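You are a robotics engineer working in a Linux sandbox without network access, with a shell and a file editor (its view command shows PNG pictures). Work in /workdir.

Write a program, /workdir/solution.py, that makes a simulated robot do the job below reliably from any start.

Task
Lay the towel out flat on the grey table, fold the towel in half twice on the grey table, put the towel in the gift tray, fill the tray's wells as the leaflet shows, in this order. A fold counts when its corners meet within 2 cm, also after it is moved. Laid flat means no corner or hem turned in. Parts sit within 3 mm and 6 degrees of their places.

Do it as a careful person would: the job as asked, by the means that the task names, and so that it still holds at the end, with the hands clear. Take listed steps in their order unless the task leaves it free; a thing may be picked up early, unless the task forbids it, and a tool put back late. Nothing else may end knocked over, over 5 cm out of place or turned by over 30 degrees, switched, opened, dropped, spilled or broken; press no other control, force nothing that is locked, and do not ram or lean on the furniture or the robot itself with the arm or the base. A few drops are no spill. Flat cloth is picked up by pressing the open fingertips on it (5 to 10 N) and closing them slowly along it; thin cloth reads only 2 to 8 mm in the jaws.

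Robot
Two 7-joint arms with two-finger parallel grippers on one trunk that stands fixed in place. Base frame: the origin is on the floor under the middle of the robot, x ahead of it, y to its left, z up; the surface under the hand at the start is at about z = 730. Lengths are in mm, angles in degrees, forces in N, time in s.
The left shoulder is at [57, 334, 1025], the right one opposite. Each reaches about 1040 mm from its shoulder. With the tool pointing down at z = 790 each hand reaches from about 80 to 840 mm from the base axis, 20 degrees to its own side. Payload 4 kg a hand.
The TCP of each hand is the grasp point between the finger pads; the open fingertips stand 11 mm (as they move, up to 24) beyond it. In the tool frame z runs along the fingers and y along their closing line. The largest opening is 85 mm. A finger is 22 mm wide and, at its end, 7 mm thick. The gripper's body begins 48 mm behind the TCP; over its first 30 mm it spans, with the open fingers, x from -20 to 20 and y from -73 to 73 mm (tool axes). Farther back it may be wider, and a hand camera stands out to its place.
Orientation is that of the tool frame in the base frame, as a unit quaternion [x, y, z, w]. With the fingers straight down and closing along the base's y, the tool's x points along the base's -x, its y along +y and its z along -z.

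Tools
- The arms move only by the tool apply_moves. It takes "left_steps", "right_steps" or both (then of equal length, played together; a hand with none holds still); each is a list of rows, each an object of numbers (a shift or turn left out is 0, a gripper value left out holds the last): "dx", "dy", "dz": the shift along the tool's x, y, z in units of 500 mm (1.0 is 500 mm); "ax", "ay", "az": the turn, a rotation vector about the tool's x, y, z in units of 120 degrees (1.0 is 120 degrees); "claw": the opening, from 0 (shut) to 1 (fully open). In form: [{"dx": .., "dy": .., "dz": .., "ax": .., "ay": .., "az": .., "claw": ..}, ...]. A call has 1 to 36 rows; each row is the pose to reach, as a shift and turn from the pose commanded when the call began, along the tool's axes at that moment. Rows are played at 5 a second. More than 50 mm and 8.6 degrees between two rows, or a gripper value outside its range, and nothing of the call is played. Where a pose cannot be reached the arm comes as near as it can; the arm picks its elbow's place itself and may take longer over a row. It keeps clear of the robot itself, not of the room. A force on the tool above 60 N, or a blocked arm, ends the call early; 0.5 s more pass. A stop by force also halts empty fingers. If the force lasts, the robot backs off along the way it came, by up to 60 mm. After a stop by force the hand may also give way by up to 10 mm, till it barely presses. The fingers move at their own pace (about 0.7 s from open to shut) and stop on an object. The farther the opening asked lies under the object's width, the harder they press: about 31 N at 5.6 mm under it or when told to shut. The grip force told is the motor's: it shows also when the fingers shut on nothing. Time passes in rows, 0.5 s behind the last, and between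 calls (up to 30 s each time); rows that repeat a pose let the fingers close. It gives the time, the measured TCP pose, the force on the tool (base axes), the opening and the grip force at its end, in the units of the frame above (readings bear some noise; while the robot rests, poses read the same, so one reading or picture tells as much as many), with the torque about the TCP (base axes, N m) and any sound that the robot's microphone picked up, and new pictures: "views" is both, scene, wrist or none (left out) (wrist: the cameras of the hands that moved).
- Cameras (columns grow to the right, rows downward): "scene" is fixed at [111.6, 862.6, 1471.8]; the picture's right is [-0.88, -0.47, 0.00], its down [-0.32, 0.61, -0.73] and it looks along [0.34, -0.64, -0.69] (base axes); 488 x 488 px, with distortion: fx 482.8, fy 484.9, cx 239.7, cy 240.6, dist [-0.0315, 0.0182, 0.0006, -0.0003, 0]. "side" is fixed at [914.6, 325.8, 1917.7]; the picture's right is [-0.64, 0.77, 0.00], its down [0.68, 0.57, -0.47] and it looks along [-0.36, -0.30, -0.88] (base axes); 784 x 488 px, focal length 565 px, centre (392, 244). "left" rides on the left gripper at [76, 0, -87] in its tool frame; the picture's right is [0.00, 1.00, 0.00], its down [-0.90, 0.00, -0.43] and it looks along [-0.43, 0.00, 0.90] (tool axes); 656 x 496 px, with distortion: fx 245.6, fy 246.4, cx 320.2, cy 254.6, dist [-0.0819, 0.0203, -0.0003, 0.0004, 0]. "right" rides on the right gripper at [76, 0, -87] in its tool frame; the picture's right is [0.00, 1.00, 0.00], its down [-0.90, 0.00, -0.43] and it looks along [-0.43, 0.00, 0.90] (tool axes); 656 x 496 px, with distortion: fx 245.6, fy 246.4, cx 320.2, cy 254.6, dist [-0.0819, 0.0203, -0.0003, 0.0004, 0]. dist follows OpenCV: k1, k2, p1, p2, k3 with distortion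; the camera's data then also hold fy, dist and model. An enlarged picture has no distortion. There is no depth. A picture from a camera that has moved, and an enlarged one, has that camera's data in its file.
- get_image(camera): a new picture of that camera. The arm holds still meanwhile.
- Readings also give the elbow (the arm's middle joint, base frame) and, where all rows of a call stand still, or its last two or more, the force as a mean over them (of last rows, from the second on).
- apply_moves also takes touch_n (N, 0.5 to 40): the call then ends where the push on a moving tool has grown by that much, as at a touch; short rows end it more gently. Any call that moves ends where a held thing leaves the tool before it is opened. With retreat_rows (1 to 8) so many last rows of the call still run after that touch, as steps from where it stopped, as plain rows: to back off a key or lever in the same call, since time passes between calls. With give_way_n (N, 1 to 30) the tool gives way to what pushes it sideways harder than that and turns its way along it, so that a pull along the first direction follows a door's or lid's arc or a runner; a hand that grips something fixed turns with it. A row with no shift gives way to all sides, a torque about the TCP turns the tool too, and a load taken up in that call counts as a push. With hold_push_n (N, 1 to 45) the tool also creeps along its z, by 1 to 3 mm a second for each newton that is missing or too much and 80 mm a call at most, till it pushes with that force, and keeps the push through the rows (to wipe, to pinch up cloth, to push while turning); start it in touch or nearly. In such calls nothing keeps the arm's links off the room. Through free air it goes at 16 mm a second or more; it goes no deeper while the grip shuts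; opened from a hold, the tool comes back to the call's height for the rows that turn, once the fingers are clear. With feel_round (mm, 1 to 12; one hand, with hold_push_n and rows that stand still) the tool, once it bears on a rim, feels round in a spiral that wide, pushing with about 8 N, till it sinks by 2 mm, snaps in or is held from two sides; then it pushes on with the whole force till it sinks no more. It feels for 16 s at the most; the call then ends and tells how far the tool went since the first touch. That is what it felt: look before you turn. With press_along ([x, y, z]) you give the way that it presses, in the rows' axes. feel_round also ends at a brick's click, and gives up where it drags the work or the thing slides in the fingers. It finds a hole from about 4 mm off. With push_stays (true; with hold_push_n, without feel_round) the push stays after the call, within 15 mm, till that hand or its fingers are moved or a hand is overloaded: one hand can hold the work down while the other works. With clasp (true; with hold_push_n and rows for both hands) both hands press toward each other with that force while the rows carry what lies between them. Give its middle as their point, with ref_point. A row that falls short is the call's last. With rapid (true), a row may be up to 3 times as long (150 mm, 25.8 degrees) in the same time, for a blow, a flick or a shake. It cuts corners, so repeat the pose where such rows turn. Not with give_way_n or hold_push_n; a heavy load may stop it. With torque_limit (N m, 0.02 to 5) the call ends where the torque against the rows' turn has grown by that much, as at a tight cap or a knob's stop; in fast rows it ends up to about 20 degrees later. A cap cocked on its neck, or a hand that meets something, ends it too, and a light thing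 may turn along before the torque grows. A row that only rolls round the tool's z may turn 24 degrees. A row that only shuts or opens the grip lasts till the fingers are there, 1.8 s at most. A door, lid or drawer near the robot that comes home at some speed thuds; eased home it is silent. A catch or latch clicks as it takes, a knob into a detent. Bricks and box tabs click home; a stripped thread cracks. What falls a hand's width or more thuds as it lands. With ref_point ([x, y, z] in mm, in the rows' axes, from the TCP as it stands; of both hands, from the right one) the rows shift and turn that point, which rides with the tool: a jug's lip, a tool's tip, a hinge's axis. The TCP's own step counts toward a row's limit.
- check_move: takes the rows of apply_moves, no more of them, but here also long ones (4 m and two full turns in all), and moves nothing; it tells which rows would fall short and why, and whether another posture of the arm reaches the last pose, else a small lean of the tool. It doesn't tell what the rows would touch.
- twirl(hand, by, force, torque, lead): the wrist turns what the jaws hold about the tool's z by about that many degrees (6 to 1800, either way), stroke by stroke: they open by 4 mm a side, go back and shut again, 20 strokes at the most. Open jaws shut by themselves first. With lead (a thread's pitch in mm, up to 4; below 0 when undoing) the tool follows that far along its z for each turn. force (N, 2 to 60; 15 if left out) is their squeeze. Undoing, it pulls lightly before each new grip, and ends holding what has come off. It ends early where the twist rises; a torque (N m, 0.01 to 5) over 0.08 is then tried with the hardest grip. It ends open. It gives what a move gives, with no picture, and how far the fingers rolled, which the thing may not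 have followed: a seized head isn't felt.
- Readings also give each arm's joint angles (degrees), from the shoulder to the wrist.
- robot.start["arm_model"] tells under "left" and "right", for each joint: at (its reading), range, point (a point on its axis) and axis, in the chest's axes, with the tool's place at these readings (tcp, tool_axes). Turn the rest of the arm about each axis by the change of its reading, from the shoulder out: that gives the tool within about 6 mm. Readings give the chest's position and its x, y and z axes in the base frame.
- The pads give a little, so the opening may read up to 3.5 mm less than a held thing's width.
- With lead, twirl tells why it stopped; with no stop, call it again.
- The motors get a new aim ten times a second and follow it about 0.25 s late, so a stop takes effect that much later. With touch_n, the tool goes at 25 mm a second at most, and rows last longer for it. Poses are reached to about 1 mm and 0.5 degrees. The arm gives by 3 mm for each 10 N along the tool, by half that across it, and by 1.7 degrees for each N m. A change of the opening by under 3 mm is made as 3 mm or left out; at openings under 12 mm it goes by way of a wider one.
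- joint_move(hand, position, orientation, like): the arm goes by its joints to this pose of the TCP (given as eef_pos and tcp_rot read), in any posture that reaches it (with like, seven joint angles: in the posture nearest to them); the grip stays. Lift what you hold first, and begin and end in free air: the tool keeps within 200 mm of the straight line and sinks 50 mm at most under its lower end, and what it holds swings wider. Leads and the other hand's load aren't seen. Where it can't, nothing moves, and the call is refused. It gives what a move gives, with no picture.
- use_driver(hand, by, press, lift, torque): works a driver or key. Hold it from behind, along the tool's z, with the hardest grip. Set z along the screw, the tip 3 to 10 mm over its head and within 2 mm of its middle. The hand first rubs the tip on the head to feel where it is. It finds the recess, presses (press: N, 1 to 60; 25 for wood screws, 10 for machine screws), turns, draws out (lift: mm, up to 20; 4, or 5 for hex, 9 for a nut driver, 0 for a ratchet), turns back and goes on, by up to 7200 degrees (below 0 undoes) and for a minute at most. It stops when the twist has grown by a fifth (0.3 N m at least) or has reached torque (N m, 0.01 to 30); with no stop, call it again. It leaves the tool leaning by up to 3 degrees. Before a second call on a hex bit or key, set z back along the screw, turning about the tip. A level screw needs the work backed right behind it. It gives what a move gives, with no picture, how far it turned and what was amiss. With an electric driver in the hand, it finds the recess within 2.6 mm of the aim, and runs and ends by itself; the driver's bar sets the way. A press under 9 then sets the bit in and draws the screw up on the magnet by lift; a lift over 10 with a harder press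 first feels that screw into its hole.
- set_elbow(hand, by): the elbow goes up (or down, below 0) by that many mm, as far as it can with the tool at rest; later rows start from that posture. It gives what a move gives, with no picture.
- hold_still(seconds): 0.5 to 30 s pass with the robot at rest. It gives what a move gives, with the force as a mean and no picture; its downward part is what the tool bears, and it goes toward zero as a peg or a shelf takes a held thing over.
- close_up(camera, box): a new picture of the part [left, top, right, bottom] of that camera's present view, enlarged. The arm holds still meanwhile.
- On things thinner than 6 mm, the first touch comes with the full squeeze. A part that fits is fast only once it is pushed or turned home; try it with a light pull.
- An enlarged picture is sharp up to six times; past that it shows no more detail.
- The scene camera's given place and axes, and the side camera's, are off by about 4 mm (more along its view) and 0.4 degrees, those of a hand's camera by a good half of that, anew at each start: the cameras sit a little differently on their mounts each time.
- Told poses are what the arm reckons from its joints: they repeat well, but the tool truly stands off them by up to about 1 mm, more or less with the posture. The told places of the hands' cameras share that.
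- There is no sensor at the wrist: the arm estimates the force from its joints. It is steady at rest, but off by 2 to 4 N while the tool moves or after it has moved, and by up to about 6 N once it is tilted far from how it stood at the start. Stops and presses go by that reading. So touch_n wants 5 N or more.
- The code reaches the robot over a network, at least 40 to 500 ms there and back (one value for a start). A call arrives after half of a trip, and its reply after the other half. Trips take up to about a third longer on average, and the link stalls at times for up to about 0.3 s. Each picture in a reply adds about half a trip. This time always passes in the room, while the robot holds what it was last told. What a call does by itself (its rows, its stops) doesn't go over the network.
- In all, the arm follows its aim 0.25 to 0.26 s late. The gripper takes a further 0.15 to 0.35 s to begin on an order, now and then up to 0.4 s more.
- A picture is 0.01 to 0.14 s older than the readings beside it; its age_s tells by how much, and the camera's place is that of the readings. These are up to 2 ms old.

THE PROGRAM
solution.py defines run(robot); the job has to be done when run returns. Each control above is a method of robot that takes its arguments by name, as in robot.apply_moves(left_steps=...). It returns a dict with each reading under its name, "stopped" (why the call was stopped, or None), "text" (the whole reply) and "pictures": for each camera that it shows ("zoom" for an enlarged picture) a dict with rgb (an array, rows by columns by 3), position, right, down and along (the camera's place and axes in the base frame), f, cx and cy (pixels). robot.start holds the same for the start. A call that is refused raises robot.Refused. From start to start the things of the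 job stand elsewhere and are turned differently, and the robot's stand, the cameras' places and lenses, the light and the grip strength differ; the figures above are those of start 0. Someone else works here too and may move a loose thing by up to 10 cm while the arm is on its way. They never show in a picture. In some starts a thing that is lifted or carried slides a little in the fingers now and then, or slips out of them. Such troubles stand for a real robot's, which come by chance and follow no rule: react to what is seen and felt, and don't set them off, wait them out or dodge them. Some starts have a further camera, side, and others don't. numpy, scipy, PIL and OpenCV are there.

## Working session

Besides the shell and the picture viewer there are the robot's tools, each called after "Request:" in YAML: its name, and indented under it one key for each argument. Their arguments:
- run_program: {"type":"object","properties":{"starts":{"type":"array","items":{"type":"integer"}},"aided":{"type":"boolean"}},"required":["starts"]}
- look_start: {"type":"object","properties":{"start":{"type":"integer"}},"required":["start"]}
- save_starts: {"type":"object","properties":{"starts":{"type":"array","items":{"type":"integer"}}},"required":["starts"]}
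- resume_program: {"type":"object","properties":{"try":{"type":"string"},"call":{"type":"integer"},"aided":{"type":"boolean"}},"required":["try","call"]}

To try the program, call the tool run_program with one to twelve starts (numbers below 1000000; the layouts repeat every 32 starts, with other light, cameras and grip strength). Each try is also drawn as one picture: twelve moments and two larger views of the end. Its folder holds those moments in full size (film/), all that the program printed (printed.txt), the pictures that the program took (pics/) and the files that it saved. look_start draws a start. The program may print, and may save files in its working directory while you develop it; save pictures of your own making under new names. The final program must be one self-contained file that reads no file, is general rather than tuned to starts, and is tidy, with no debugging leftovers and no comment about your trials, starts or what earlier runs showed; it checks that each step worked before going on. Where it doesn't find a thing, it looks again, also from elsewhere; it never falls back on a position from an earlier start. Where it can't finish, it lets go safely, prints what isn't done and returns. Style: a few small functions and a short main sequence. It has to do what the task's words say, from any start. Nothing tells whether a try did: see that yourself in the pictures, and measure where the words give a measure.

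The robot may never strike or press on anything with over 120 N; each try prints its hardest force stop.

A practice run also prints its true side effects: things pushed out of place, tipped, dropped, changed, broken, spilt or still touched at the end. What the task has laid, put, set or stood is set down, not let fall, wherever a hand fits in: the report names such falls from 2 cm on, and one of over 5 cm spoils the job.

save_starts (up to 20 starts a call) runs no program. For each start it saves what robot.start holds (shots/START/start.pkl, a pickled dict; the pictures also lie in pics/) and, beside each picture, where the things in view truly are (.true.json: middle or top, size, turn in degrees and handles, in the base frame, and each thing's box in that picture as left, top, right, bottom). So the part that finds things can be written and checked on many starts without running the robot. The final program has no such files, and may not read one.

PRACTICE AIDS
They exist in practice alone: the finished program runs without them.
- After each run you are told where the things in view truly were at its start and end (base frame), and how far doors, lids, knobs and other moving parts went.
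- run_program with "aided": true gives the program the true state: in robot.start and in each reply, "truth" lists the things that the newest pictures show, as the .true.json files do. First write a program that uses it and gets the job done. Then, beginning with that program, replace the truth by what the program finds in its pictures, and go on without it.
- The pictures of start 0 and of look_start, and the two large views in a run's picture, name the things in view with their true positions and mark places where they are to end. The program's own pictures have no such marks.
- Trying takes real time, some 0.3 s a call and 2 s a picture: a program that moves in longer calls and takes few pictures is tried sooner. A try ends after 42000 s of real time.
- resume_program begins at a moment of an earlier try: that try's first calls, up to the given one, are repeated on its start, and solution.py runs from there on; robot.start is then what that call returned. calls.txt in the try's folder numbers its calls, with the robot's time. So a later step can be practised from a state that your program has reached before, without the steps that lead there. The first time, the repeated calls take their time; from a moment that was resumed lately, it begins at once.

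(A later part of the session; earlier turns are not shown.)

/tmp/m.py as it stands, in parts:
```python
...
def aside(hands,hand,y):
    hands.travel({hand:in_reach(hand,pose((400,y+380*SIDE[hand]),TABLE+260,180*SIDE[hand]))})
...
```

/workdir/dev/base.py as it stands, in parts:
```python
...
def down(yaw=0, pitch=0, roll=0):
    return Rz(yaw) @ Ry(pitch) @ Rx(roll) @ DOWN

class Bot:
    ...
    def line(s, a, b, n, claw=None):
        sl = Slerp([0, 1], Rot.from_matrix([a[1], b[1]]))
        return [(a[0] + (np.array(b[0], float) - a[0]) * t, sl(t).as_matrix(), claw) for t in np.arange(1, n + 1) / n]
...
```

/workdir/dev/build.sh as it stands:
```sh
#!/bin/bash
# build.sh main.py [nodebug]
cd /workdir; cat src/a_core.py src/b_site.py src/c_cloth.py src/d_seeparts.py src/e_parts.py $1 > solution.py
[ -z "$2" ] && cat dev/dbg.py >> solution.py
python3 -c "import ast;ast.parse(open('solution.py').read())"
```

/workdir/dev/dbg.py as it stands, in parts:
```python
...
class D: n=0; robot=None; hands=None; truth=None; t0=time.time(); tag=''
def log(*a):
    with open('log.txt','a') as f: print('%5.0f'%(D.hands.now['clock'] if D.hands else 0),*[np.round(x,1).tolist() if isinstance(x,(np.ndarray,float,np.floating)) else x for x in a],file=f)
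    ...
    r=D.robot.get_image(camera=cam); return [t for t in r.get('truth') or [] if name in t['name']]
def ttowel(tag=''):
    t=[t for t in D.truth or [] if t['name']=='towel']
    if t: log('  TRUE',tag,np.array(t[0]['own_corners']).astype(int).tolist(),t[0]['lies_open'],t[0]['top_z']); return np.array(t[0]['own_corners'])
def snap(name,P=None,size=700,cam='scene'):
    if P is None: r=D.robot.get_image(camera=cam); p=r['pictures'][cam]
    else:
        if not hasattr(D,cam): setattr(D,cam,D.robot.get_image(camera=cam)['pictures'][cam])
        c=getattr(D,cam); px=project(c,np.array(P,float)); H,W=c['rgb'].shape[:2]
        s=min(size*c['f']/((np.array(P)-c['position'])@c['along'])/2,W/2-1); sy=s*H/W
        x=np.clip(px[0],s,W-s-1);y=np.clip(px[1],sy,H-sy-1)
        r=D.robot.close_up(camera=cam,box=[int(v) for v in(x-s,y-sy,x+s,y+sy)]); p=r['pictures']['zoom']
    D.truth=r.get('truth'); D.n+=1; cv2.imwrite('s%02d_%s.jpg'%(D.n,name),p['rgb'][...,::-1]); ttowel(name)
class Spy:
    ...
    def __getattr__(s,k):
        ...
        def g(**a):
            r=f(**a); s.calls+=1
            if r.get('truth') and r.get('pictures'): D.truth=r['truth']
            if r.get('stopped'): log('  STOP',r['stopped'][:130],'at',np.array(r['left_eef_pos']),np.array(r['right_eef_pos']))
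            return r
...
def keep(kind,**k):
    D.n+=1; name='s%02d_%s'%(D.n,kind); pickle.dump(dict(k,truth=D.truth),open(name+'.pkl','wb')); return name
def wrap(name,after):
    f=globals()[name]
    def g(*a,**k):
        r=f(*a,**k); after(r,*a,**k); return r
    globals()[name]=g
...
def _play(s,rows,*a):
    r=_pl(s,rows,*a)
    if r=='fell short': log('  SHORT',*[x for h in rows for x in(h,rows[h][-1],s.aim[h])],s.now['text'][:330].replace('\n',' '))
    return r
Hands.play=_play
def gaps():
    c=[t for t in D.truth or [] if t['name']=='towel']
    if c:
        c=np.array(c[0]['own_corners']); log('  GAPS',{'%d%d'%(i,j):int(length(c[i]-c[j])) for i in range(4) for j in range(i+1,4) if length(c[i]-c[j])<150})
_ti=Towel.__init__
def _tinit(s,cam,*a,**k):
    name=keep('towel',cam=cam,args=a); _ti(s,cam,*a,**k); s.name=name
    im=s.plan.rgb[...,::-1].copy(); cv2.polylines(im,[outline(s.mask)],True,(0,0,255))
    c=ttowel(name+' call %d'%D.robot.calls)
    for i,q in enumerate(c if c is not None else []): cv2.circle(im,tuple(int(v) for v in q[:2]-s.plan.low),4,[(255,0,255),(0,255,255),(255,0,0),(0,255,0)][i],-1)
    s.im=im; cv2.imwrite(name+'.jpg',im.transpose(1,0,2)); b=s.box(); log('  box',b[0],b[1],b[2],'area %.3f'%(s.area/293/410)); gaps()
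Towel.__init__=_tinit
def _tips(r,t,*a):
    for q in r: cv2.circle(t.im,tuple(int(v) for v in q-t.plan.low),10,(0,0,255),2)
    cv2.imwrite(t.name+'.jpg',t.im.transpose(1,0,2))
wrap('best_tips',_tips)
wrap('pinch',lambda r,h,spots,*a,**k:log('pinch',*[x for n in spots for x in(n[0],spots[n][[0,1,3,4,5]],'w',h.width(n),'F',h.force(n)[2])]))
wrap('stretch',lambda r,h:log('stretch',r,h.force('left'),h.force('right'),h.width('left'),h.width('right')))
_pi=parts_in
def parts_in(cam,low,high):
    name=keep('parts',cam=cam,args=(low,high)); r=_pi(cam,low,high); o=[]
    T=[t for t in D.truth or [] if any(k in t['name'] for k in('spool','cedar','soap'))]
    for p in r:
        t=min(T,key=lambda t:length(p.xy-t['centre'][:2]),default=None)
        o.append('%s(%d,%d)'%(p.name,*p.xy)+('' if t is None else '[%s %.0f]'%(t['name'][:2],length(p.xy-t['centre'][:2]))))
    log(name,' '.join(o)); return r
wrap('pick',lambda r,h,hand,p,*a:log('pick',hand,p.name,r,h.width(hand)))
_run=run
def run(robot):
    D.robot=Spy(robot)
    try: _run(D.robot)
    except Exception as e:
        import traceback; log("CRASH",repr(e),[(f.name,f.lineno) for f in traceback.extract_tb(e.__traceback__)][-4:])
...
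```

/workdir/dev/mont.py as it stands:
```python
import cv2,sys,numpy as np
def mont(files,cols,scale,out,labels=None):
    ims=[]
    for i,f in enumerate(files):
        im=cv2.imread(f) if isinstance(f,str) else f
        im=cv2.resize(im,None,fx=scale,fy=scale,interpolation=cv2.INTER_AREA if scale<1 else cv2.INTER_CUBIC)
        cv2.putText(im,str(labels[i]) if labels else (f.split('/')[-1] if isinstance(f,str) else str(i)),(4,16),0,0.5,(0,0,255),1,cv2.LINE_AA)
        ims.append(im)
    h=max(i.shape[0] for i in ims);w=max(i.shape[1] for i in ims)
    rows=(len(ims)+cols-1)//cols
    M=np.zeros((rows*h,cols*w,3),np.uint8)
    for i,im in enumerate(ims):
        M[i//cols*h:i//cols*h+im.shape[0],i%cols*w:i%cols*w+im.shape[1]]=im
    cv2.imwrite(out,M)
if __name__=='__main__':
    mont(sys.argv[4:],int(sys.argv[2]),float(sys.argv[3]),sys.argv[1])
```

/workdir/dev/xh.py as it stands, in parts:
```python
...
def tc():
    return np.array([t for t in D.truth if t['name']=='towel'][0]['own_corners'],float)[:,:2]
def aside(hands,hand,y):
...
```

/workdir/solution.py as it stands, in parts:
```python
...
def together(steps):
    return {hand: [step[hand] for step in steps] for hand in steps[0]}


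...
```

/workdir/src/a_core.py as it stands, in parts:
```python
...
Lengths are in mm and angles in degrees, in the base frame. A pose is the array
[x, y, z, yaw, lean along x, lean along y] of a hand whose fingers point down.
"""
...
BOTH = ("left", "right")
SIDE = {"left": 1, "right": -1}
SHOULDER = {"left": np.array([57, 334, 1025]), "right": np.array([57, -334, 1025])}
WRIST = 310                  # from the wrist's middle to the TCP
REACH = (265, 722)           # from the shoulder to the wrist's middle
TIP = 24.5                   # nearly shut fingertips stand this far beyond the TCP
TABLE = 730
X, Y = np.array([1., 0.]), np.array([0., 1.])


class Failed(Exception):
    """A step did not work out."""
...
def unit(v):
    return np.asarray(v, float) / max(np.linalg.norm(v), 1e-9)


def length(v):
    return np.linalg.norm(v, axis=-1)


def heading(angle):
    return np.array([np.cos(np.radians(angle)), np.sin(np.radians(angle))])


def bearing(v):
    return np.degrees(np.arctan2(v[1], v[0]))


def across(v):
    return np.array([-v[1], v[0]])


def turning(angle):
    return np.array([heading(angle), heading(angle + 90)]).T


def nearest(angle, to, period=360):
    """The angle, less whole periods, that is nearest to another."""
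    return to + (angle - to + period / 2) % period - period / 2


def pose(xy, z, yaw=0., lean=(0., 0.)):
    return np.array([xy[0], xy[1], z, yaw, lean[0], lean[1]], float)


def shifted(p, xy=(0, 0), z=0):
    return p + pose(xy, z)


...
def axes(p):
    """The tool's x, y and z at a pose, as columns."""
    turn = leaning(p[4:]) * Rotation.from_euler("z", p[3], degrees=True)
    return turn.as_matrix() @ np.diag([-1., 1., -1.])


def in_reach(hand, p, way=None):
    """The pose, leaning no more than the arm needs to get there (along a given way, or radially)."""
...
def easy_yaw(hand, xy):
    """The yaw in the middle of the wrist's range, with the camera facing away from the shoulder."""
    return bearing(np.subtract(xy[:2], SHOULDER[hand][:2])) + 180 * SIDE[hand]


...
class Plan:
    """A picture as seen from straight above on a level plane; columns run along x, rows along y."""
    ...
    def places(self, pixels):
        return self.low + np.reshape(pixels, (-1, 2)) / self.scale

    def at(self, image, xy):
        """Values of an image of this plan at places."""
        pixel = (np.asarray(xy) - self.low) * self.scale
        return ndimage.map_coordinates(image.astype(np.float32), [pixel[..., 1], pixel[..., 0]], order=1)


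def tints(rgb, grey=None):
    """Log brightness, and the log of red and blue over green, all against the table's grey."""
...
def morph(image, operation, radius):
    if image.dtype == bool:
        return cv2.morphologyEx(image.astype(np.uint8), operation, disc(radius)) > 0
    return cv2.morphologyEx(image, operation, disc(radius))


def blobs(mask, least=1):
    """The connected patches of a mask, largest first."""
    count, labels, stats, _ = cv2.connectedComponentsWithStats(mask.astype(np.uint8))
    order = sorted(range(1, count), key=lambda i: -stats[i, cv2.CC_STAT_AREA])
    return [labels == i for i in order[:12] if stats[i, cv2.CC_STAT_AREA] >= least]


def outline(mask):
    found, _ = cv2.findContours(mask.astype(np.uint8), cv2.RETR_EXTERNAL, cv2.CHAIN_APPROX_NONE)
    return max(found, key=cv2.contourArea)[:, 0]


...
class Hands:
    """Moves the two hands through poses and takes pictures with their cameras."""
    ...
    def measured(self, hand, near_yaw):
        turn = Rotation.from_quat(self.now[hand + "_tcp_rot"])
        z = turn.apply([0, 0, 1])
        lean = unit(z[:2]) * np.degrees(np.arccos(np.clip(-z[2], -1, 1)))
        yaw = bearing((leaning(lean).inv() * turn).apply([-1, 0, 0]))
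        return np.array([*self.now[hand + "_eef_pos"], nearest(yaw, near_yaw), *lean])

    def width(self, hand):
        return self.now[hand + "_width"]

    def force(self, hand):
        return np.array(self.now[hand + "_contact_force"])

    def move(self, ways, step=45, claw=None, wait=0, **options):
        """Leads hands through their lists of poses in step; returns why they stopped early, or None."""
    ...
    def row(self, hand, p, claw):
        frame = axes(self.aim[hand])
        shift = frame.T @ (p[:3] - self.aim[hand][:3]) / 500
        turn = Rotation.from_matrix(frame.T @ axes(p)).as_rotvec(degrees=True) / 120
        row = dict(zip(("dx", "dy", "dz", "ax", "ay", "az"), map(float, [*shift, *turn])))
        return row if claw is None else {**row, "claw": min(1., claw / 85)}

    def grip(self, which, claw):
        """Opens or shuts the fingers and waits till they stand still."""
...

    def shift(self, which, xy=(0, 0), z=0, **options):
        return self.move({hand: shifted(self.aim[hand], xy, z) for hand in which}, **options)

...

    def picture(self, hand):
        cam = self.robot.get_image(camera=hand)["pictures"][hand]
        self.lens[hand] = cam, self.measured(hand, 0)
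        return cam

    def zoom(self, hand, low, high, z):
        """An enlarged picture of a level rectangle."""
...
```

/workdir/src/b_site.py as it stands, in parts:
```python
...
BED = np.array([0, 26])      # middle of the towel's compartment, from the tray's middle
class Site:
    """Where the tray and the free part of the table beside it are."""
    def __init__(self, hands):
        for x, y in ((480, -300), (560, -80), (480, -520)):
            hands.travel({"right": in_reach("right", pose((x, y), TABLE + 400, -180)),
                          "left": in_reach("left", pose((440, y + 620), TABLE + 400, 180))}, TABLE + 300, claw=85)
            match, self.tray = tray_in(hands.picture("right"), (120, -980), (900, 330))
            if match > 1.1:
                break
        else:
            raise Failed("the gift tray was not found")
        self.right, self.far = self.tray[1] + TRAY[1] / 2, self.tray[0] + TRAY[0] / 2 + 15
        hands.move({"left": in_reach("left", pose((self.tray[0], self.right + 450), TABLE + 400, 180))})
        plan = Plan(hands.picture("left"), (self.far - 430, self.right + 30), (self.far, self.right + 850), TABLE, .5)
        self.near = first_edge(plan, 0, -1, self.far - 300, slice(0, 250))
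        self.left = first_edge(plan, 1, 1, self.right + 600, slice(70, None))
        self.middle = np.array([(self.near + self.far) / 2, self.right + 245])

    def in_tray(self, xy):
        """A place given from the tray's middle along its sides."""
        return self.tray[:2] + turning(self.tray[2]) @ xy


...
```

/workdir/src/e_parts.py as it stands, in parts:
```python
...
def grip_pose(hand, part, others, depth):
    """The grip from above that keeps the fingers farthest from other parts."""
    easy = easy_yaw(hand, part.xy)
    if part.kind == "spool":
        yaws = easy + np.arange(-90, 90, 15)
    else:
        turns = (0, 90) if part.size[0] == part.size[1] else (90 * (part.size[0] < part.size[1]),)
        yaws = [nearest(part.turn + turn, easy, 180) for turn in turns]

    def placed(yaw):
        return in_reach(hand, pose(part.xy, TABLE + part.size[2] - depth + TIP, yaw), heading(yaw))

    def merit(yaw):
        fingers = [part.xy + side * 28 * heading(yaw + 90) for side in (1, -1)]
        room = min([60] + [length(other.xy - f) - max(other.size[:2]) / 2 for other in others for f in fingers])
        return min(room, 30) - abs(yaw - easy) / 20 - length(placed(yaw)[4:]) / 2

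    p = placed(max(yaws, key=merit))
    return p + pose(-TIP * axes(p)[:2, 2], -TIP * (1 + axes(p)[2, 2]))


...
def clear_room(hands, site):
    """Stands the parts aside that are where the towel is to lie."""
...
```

View /workdir/dev/m.png

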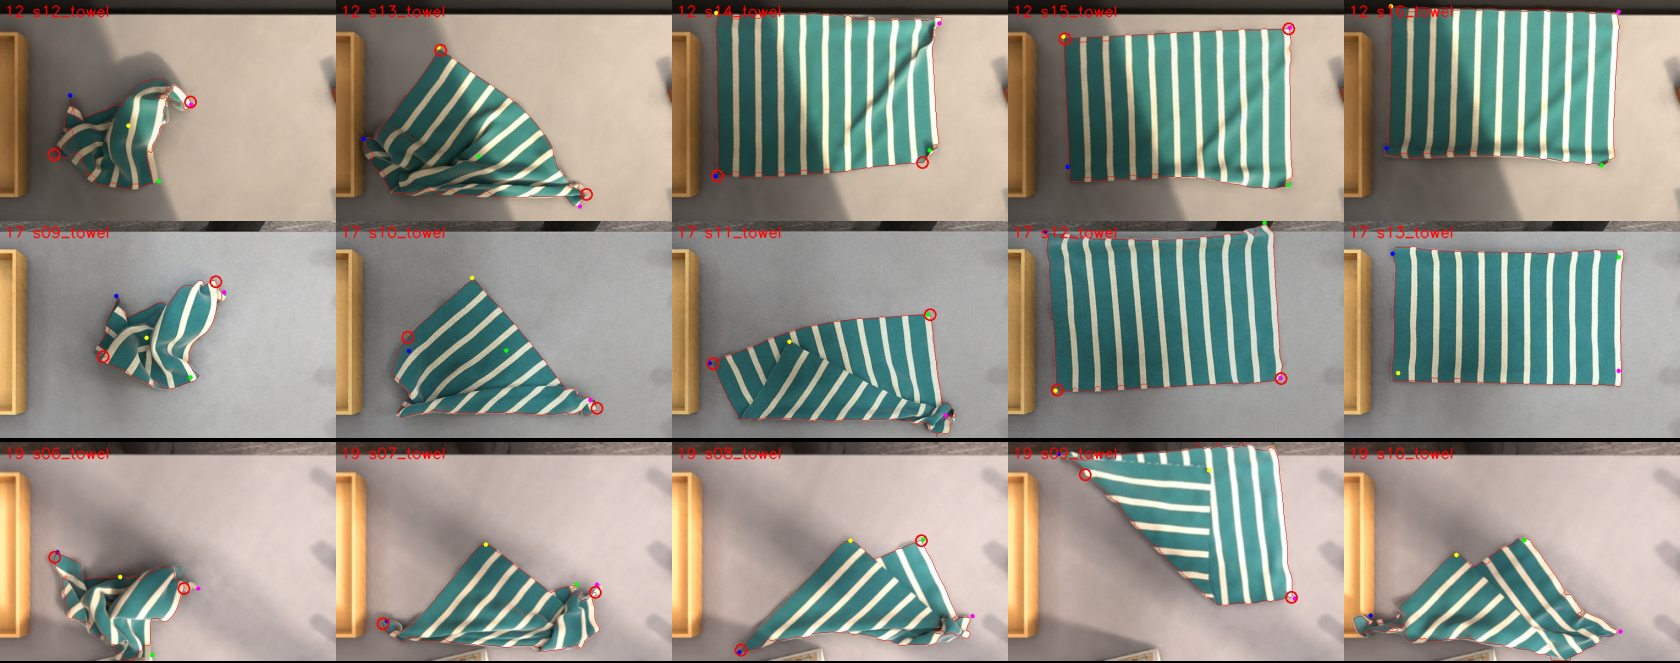

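```bash
cd /workdir && cp -r src /tmp/src_old && python3 - <<'EOF'
import re
s=open('src/a_core.py').read()
s=s.replace('''[x, y, z, yaw, lean along x, lean along y] of a hand whose fingers point down.''','''[x, y, z, yaw, lean along x, lean along y] of a hand whose fingers point down; its
place is that of the shut fingertips.''')
s=s.replace('''WRIST = 310                  # from the wrist's middle to the TCP
REACH = (265, 722)           # from the shoulder to the wrist's middle
TIP = 24.5                   # nearly shut fingertips stand this far beyond the TCP
''','''REACH = (265, 722)           # from the shoulder to the wrist's middle
TIP = 24.5                   # from the TCP to the shut fingertips
WRIST = 310 + TIP            # from the wrist's middle to the shut fingertips
CAMERA = (76, 87 + TIP)      # a hand's camera stands this far beside and behind them
''')
s=s.replace('''        return np.array([*self.now[hand + "_eef_pos"], nearest(yaw, near_yaw), *lean])''','''        return np.array([*(self.now[hand + "_eef_pos"] + TIP * z), nearest(yaw, near_yaw), *lean])''')
s=s.replace('''        shift = frame.T @ (p[:3] - self.aim[hand][:3]) / 500
''','''        shift = frame.T @ (p[:3] - self.aim[hand][:3] - TIP * (axes(p) - frame)[:, 2]) / 500
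''')
a=s.index('    def shift(self'); b=s.index('    def picture(self')
s=s[:a]+'''    def lift(self, which, by, **options):
        return self.move({hand: in_reach(hand, shifted(self.aim[hand], z=by)) for hand in which}, **options)

    def travel(self, goals, height=TABLE + 110, claw=None):
        """Up to a safe height, over to the goals and down to them; a hand with no goal stands aside."""
        goals = dict(goals)
        if len(goals) == 1:
            (hand, goal), = goals.items()
            other = BOTH[hand == "left"]
            if (self.aim[other][1] - goal[1]) * SIDE[other] < 380:
                goals[other] = in_reach(other, pose((380, goal[1] + 420 * SIDE[other]), TABLE + 290, 180 * SIDE[other]))
        ways = {}
        for hand, goal in goals.items():
            start = self.aim[hand]
            ways[hand] = [in_reach(hand, shifted(start, z=max(0, height - start[2]))),
                          in_reach(hand, shifted(goal, z=max(0, height - goal[2]))), goal]
        return self.move(ways, claw=claw)

    def look(self, hand, low, high, height, z=TABLE, turn=0):
        """An enlarged picture of a rectangle from a camera this high above the table."""
        yaw = 180 * SIDE[hand] + turn
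        xy = np.add(low, high) / 2 + (CAMERA[0] - .15 * height) * heading(yaw)
        self.travel({hand: in_reach(hand, pose(xy, TABLE + height - CAMERA[1], yaw))}, claw=85)
        return self.zoom(hand, low, high, z)

'''+s[b:]
open('src/a_core.py','w').write(s)
s=open('src/b_site.py').read()
s=s.replace('TABLE + 400','TABLE + 375').replace('TABLE + 300','TABLE + 280')
open('src/b_site.py','w').write(s)
s=open('src/e_parts.py').read()
s=s.replace('TABLE + part.size[2] - depth + TIP, yaw','TABLE + part.size[2] - depth, yaw')
s=s.replace('''    p = placed(max(yaws, key=merit))
    return p + pose(-TIP * axes(p)[:2, 2], -TIP * (1 + axes(p)[2, 2]))
''','''    return placed(max(yaws, key=merit))
''')
open('src/e_parts.py','w').write(s)
EOF
cat > src/c_cloth.py <<'EOF'
# ---------------------------------------------------------------- seeing the towel

TOWEL = np.array([293, 410])
CORNERS = np.array([[-1, -1], [1, -1], [1, 1], [-1, 1]])


class Towel:
    """The towel's outline on a level plane."""

    def __init__(self, cam, low, high, z=TABLE + 3):
        self.plan = Plan(cam, low, high, z)
        bright, red, blue = tints(self.plan.rgb)
        teal = morph((red < -.3) & (blue > -.25) & self.plan.seen, cv2.MORPH_OPEN, 1)
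        bodies = blobs(morph(teal, cv2.MORPH_CLOSE, 11), 5000)
        if not bodies:
            raise Failed("the towel was not found")
        stripes = (morph(bright, cv2.MORPH_TOPHAT, 14) > .13) & (bright > .12) & (blue > -.35)
        mask = bodies[0] & teal | stripes & morph(bodies[0], cv2.MORPH_DILATE, 22)
        mask = morph(morph(mask, cv2.MORPH_CLOSE, 3), cv2.MORPH_OPEN, 2) | morph(bodies[0], cv2.MORPH_ERODE, 4)
        self.mask = ndimage.binary_fill_holes(blobs(mask)[0])
        self.teal = teal & self.mask
        self.ring = self.plan.places(outline(self.mask))
        self.middle = self.plan.xy[self.mask].mean(0)
        self.share = self.mask.sum() / TOWEL.prod()

    def cover(self, xy):
        return self.plan.at(self.mask, xy).mean()

    def tips(self):
        """The points of the outline that stand out, as indices."""
        hull = cv2.approxPolyDP(cv2.convexHull(self.ring.astype(np.float32)), 5, True)[:, 0]
        return sorted(length(self.ring - tip).argmin() for tip in hull)

    def long_hem(self):
        """Which points of the outline the stripes meet squarely."""
        dy, dx = np.gradient(cv2.GaussianBlur(self.teal.astype(np.float32), (0, 0), 1.5))
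        ways = (dx + 1j * dy) ** 2 * morph(self.mask, cv2.MORPH_ERODE, 6)
        real, imag, total = (self.plan.at(cv2.GaussianBlur(part, (0, 0), 12), self.ring)
                             for part in (ways.real, ways.imag, abs(ways)))
        along = (np.roll(self.ring, -20, 0) - np.roll(self.ring, 20, 0)) @ (1, 1j)
        return ((real - 1j * imag) * np.exp(2j * np.angle(along))).real > .7 * total

    def corners(self):
        """Where the sides of a four-sided outline meet, from the near right corner on by the far right one."""
        frame = turning(nearest(cv2.minAreaRect(self.ring.astype(np.float32))[2], 0, 90))
        corners = []
        for signs in CORNERS:
            local = self.ring @ frame * signs
            away, lines = local.max(0) - local, []
            for k in (0, 1):
                side = (away[:, k] > np.maximum(away[:, 1 - k], 15)) & (away[:, k] < 100) & (away[:, 1 - k] < 70)
                lines.append(cv2.fitLine(self.ring[side].astype(np.float32), cv2.DIST_L1, 0, .01, .01).reshape(2, 2)
                             if side.sum() > 10 else np.array([frame[:, k], self.middle]))
            normals = np.array([across(way) for way, _ in lines])
            corners.append(np.linalg.lstsq(normals, [n @ line[1] for n, line in zip(normals, lines)], rcond=None)[0])
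        return np.array(corners)

    def is_oblong(self, size, under, over):
        """Whether the outline has four sharp corners and sides of about these lengths."""
        corners = self.corners()
        excess = length(corners - np.roll(corners, -1, 0)) - np.tile(size, 2)
        blunt = max(length(self.ring - corner).min() for corner in corners)
        return -under < excess.min() and excess.max() < over and blunt < 12


def see_towel(hands, site, height=430, turn=0):
    low, high = (site.near - 20, site.right - 30), (site.far + 30, site.right + 520)
    return Towel(hands.look("left" if site.middle[1] > 0 else "right", low, high, height, turn=turn), low, high)


def exact_corners(hands, site):
    """The towel's corners as seen with the hand turned both ways, which evens out how its camera is mounted."""
    return np.mean([see_towel(hands, site, 480, turn).corners() for turn in (-90, 90)], axis=0)


def best_tips(towel, wander):
    """Two tips to lift the towel by, and how much long hem lies between them."""
    steps = length(towel.ring - np.roll(towel.ring, 8, 0)) / 8
    hem, choices = steps * towel.long_hem(), []
    for i, j in itertools.permutations(towel.tips(), 2):
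        arc = np.arange(i, j + len(steps) * (j < i)) % len(steps)
        tips, seen = towel.ring[[i, j]], hem[arc].sum()
        span = length(tips[0] - tips[1])
        by_hem = 1.3 * seen - .8 * steps[arc].sum() + span - .2 * (tips.mean(0) - towel.middle)[0]
        choices.append((by_hem if seen > 110 and not wander else span / 10, tips, seen * (steps[arc].sum() < 470)))
    return max(choices, key=lambda choice: choice[0])[1:]


# ---------------------------------------------------------------- handling the towel

def facing_out(hand, xy, out):
    """The yaw that turns the camera outward and closes the fingers across that way, if the wrist allows."""
    yaw = nearest(bearing(-out), easy_yaw(hand, xy))
    return yaw if abs(yaw - easy_yaw(hand, xy)) < 160 else nearest(yaw, easy_yaw(hand, xy), 180)


def on_cloth(hand, xy, up, yaw):
    """The pose with both fingertips this far above the table; it leans only across their closing line."""
    p = in_reach(hand, pose(xy, TABLE + up, yaw), heading(yaw))
    return shifted(p, z=10 * np.sin(np.radians(length(p[4:]))))


def pair_of(first, second, up):
    """Poses for two hands at two places, the fingers closing across the line between them."""
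    out = unit(first - second)
    if (out[1] if abs(out[1]) > .35 else out[0] * (first + second)[1]) < 0:
        first, second, out = second, first, -out
    return {hand: on_cloth(hand, xy, up, facing_out(hand, xy, way))
            for hand, xy, way in (("left", first, out), ("right", second, -out))}


def pinch(hands, spots, opening=48):
    """Presses the fingertips on the cloth and shuts them; returns the hands that hold nothing."""
    hands.travel({hand: shifted(p, z=40) for hand, p in spots.items()}, claw=opening)
    hands.move({hand: [shifted(p, z=20), shifted(p, z=6), shifted(p, z=1), p] for hand, p in spots.items()},
               step=25, wait=1)
    hands.grip(spots, 0)
    return [hand for hand in spots if hands.width(hand) < 1]


def let_go(hands, which, opening=40):
    hands.move({hand: hands.aim[hand] for hand in which}, claw=opening)
    hands.lift(which, 70, step=25)


def spot_at(towel, tip, along, depth):
    """Where to pinch close to a tip so that both fingers bear on cloth."""
    patch = np.array([a * along + b * across(along) for a in range(-12, 13, 4) for b in range(-30, 31, 5)])
    near = [tip + (a, b) for a in range(-50, 51, 2) for b in range(-50, 51, 2) if depth <= np.hypot(a, b) < 36 + depth]
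    return max(near, key=lambda xy: towel.cover(xy + patch) - .008 * length(xy - tip))


def take_tips(hands, towel, tips):
    along = unit(tips[0] - tips[1])
    for depth in (0, 25):
        if not pinch(hands, pair_of(*(spot_at(towel, tip, along, depth) for tip in tips), -1.5)):
            return True
        let_go(hands, BOTH)
    return False


def lead(hands, path, gap, step=25):
    """Leads the two hands that hold the cloth along (middle, height, lean), the left one this gap from the right one."""
    return hands.move({hand: [in_reach(hand, pose(middle + SIDE[hand] * gap / 2, TABLE + up,
                                                  nearest(bearing(gap), hands.aim[hand][3], 180), lean))
                              for middle, up, lean in path] for hand in BOTH}, step=step)


def stretch(hands):
    """Parts the hands along y till the cloth pulls; returns the distance at which it is just taut."""
    span = hands.aim["left"][1] - hands.aim["right"][1]
    hands.move({hand: shifted(hands.aim[hand], Y * SIDE[hand] * max(5, (500 - span) / 2)) for hand in BOTH},
               step=10, touch_n=6)
    return hands.aim["left"][1] - hands.aim["right"][1] - 14


def spread(hands, site, towel, wander):
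    """Lifts the towel by two tips, pulls it taut and lays it down.

    A whole long hem is led to the table's near edge, where it drops and so cannot stay turned in.
    """
    tips, hem = best_tips(towel, wander)
    if not take_tips(hands, towel, tips):
        return
    left, right = (hands.aim[hand][:2] for hand in BOTH)
    to_edge = hem > 320 and (towel.middle - left) @ across(left - right) < 0
    hands.lift(BOTH, 100, step=35)
    lead(hands, [(site.middle, 350, 0 * X)], length(left - right) * Y, 35)
    span = stretch(hands)
    snap('hang', [*site.middle, TABLE + 150], 600)
    way, end = (-X, site.near + 5) if to_edge else (X, site.far - 40)
    end = np.array([end, max(site.middle[1], site.right + 50 + span / 2)])
    path = [(335, 310), (335, 275), (240, 215), (20, 15), (0, 3)]
    lead(hands, [(np.maximum(end - way * back, (min(220, end[0]), end[1])), up, 0 * X) for back, up in path], span * Y, 30)
    let_go(hands, BOTH)


def draw_in(hands, site, towel):
    """Slides a towel that hangs over the near edge onto the table, pressing on its far corners."""
    inner = towel.plan.xy[morph(towel.mask, cv2.MORPH_ERODE, 24)]
    spots = [inner[np.argmax(inner @ (1, side))] for side in (.8, -.8)]
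    by = X * np.clip(site.far - 30 - towel.ring[:, 0].max(), 20, 130)
    if length(spots[0] - spots[1]) < 150:
        spots = [towel.middle + side * 75 * Y for side in (1, -1)]
    path = [pair_of(*(spots + shift), up) for shift, up in ((0 * by, 30), (0 * by, 15), (0 * by, 5), (0 * by, 0), (by, 0), (by, 15))]
    hands.travel(path[0], TABLE + 60, claw=30)
    hands.move({hand: [step[hand] for step in path[1:]] for hand in BOTH}, step=15)


def lay_flat(hands, site, wander=False):
    best = 0
    for _ in range(14):
        towel = see_towel(hands, site)
        if towel.ring[:, 0].min() < site.near + 10:
            draw_in(hands, site, towel)
            towel = see_towel(hands, site)
        if towel.is_oblong(TOWEL, 9, 20):
            return
        spread(hands, site, towel, wander)
    raise Failed("the towel does not lie flat")


def fold(hands, ends, drop, way, goal, layers):
    """Lifts the towel by the ends of its middle line and lays the hanging halves down, the crease at a goal."""
    inward = 16 * unit(ends[1] - ends[0])
    if pinch(hands, pair_of(ends[0] + inward, ends[1] - inward, layers - 2.5)):
        let_go(hands, BOTH)
        return False
    gap = 1.025 * (hands.aim["left"][:2] - hands.aim["right"][:2])
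    lead(hands, [(ends.mean(0), drop + 25, 0 * X)], gap)
    snap('hang', [*ends.mean(0), TABLE + 100], 500)
    path = [(drop + 55, drop + 25, 0), (drop + 30, drop - 5, 0), (60, 35, 20), (20, 8, 25), (0, 2, 25)]
    lead(hands, [(goal - way * back, up, -way * lean) for back, up, lean in path],
         across(way) * np.sign(gap @ across(way)) * length(gap))
    let_go(hands, BOTH, 30)
    return True


def fold_twice(hands, site):
    """Folds the flat towel lengthwise, then across; returns whether both folds came out even."""
    corners = exact_corners(hands, site)
    ends = (corners[[0, 2]] + corners[[1, 3]]) / 2
    if not fold(hands, ends, TOWEL[0] / 2, -X, np.array([site.tray[0] - 65, site.middle[1]]), 1):
        return False
    if not see_towel(hands, site).is_oblong(TOWEL / (2, 1), 9, 14):
        return False
    corners = exact_corners(hands, site)
    ends = (corners[[0, 1]] + corners[[3, 2]]) / 2
    if not fold(hands, ends, TOWEL[1] / 2, -Y, np.array([site.tray[0], site.right + 130]), 2):
        return False
    return see_towel(hands, site).is_oblong(TOWEL / 2, 9, 15)


def to_tray(hands, site):
    """Pinches the folded towel's last crease and draws it low over the rim, so that its layers stay together."""
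    corners = exact_corners(hands, site)
    along = unit(corners[1] - corners[0])
    xy = corners[:2].mean(0) + 15 * along + 9 * across(along)
    yaw = nearest(bearing(along) + 90, easy_yaw("right", xy), 180)
    if pinch(hands, {"right": on_cloth("right", xy, 1.5, yaw)}, 52):
        let_go(hands, ["right"])
        return False
    yaw += site.tray[2] - bearing(along)
    path = [(xy - 10 * Y, 30), (xy - 50 * Y, 80)]
    path += [(site.in_tray(BED + (15, y)), up) for y, up in ((130, 80), (-68, 80), (-84, 40), (-95, 15), (-96, 7))]
    hands.move({"right": [on_cloth("right", place, up, yaw) for place, up in path]}, step=15)
    for opening in (20, 40):
        hands.move({"right": hands.aim["right"]}, claw=opening)
    let_go(hands, ["right"], 60)
    return True

EOF
cat > dev/t5.py <<'EOF'
import sys,glob,pickle,cv2,numpy as np
exec(''.join(open('/workdir/src/'+f).read() for f in('a_core.py','b_site.py','c_cloth.py')))
from mont import mont
ims=[];lab=[]
for f in sorted(glob.glob('/workdir/runs/%s*/s*towel.pkl'%sys.argv[1])):
    d=pickle.load(open(f,'rb'))
    try: t=Towel(d['cam'],*d['args'])
    except Failed: continue
    if not float(sys.argv[2])<t.share<float(sys.argv[3]): continue
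    im=t.plan.rgb[...,::-1].copy(); h=t.long_hem()
    for q,k in zip((t.ring-t.plan.low).astype(int),h): cv2.circle(im,tuple(int(v) for v in q),2 if k else 0,(0,128,255) if k else (0,0,255),-1)
    c=[x for x in d['truth'] or [] if x['name']=='towel']
    for i,q in enumerate(c[0]['own_corners'] if c else []): cv2.circle(im,tuple(int(v) for v in q[:2]-t.plan.low),6,[(255,0,255),(0,255,255),(255,0,0),(0,255,0)][i],-1)
    tips,hem=best_tips(t,False)
    for q in tips: cv2.circle(im,tuple(int(v) for v in q-t.plan.low),14,(0,0,255),3)
    ims.append(im.transpose(1,0,2)); lab.append(f.split('/')[-2].replace('_start','.')[1:]+f.split('/')[-1][:3]+' %d'%hem)
print(len(ims)); mont(ims[:48],8,.36,'/workdir/dev/m.png',lab)
EOF
cd dev; python3 t5.py '01[678]' 0.25 0.9
```

```text
25
```

View /workdir/dev/m.png

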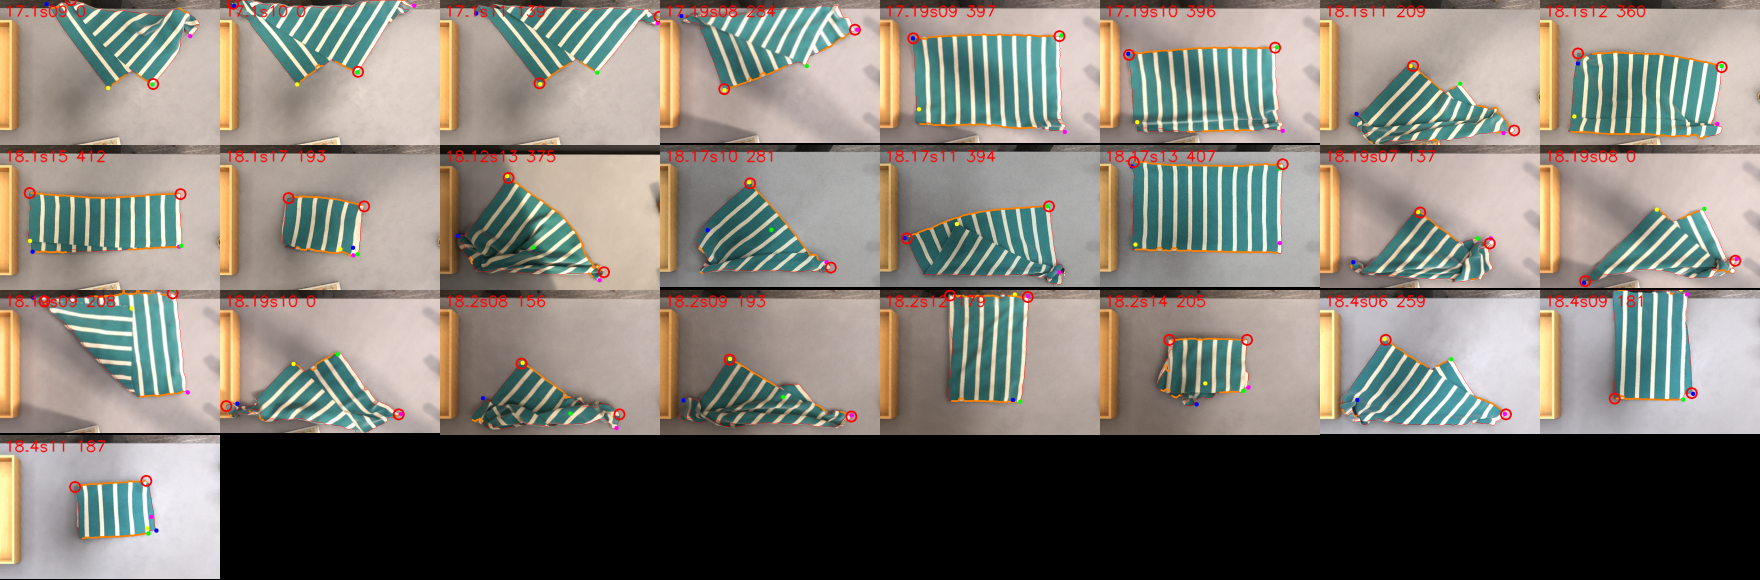

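```bash
cd /workdir && python3 - <<'EOF'
s=open('src/c_cloth.py').read()
a=s.index('def best_tips'); b=s.index('# ---------------------------------------------------------------- handling the towel')
s=s[:a]+'''def best_tips(towel, wander):
    """Two tips that are likely the ends of a long hem, or else far apart, and how much hem is seen between them."""
    chords = np.roll(towel.ring, -15, 0) - np.roll(towel.ring, 15, 0)
    hem, choices = length(chords) / 30 * towel.long_hem(), []
    for tips in map(np.array, itertools.combinations(towel.tips(), 2)):
        span, along = length(tips[1] - tips[0]), unit(tips[1] - tips[0])
        on, off = ((towel.ring - tips[0]) @ np.array([along, across(along)]).T).T
        from_end = np.minimum(on, span - on)
        seen = hem * (abs(chords @ along) > .88 * length(chords)) * (abs(off) < 12 + .35 * np.minimum(from_end, 110))
        merit = 2 * seen[from_end < 80].sum() + seen.sum() / 2 - abs(span - 400) - .2 * (tips.mean(0) - towel.middle)[0]
        choices.append((merit if span > 270 and not wander else span - 700, tips, seen.sum()))
    return max(choices, key=lambda choice: choice[0])[1:]


'''+s[b:]
s=s.replace('''        """The points of the outline that stand out, as indices."""
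        hull = cv2.approxPolyDP(cv2.convexHull(self.ring.astype(np.float32)), 5, True)[:, 0]
        return sorted(length(self.ring - tip).argmin() for tip in hull)
''','''        return cv2.approxPolyDP(cv2.convexHull(self.ring.astype(np.float32)), 5, True)[:, 0].astype(float)
''')
open('src/c_cloth.py','w').write(s)
s=open('dev/dbg.py').read()
a=s.index('def ttowel'); b=s.index('def snap')
s=s[:a]+'''def tcorners():
    t=[t for t in D.truth or [] if t['name']=='towel']
    return (np.array(t[0]['own_corners']),t[0]['lies_open']) if t else (None,None)
def ttowel(tag=''):
    c,o=tcorners()
    if c is not None and tag=='hang': log('  hang z',(c[:,2]-730).astype(int).tolist())
    return c
'''+s[b:]
a=s.index('def gaps'); b=s.index('_pi=parts_in')
s=s[:a]+'''def gaps():
    c,o=tcorners()
    return '' if c is None else 'open %.1f '%o+' '.join('%d%d:%d'%(i,j,length(c[i]-c[j])) for i in range(4) for j in range(i+1,4) if length(c[i]-c[j])<100)
_ti=Towel.__init__
def _tinit(s,cam,*a,**k):
    name=keep('towel',cam=cam,args=a); _ti(s,cam,*a,**k); s.name=name
    if D.tag: return
    im=s.plan.rgb[...,::-1].copy(); cv2.polylines(im,[outline(s.mask)],True,(0,0,255))
    c=ttowel()
    for i,q in enumerate(c if c is not None else []): cv2.circle(im,tuple(int(v) for v in q[:2]-s.plan.low),4,[(255,0,255),(0,255,255),(255,0,0),(0,255,0)][i],-1)
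    s.im=im; cv2.imwrite(name+'.jpg',im.transpose(1,0,2)); q=s.corners()
    log(name,'#%d'%D.robot.calls,'share %.2f'%s.share,'sides',length(q-np.roll(q,-1,0)).round().astype(int).tolist(),'blunt %d'%max(length(s.ring-p).min() for p in q),gaps())
Towel.__init__=_tinit
_ec=exact_corners
def exact_corners(*a):
    D.tag='x'; r=_ec(*a); D.tag=''; return r
def _tips(r,t,*a):
    for q in r[0]: cv2.circle(t.im,tuple(int(v) for v in q-t.plan.low),10,(0,0,255),2)
    cv2.imwrite(t.name+'.jpg',t.im.transpose(1,0,2))
wrap('best_tips',_tips)
_fo=fold
def fold(hands,ends,drop,way,goal,layers):
    c,_=tcorners()
    if c is not None:
        c=c[:,:2]
        if layers==1: m=[(c[0]+c[3])/2,(c[1]+c[2])/2]
        else: m=[c.mean(0)]
        log('fold',layers,'off',[round(float((e-min(m,key=lambda q:length(q-e)))@across(unit(ends[1]-ends[0]))),1) for e in ends])
    return _fo(hands,ends,drop,way,goal,layers)
wrap('pinch',lambda r,h,spots,*a,**k:log('  pinch',*['%s(%d,%d) lean %d w %.1f F %d'%(n[0],*spots[n][:2],length(spots[n][4:]),h.width(n),h.force(n)[2]) for n in spots]))
wrap('stretch',lambda r,h:log('  stretch',r,h.width('left'),h.width('right')))
'''+s[b:]
s=s.replace("if r.get('stopped'): log(","if r.get('stopped') and 'as much as was asked' not in r['stopped']: log(")
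s=s.replace(",s.now['text'][:330].replace('\\n',' '))",")")
open('dev/dbg.py','w').write(s)
EOF
cat > dev/x1.py <<'EOF'
def run(robot):
    hands=Hands(robot); site=Site(hands); log('site',site.tray,site.near,site.far,site.right,site.left)
    clear_room(hands,site)
    lay_flat(hands,site)
    if not fold_twice(hands,site): return
    to_tray(hands,site)
    c=site.in_tray(BED); Towel(hands.look('right',c-180,c+180,330),c-180,c+180,TABLE+12)
EOF
sed -i 's/for _ in range(14):/for _ in range(7):/' src/c_cloth.py
cd dev; python3 t5.py '01[678]' 0.25 0.9; cp m.png m1.png; cd ..; dev/build.sh dev/x1.py
```

```text
25
```

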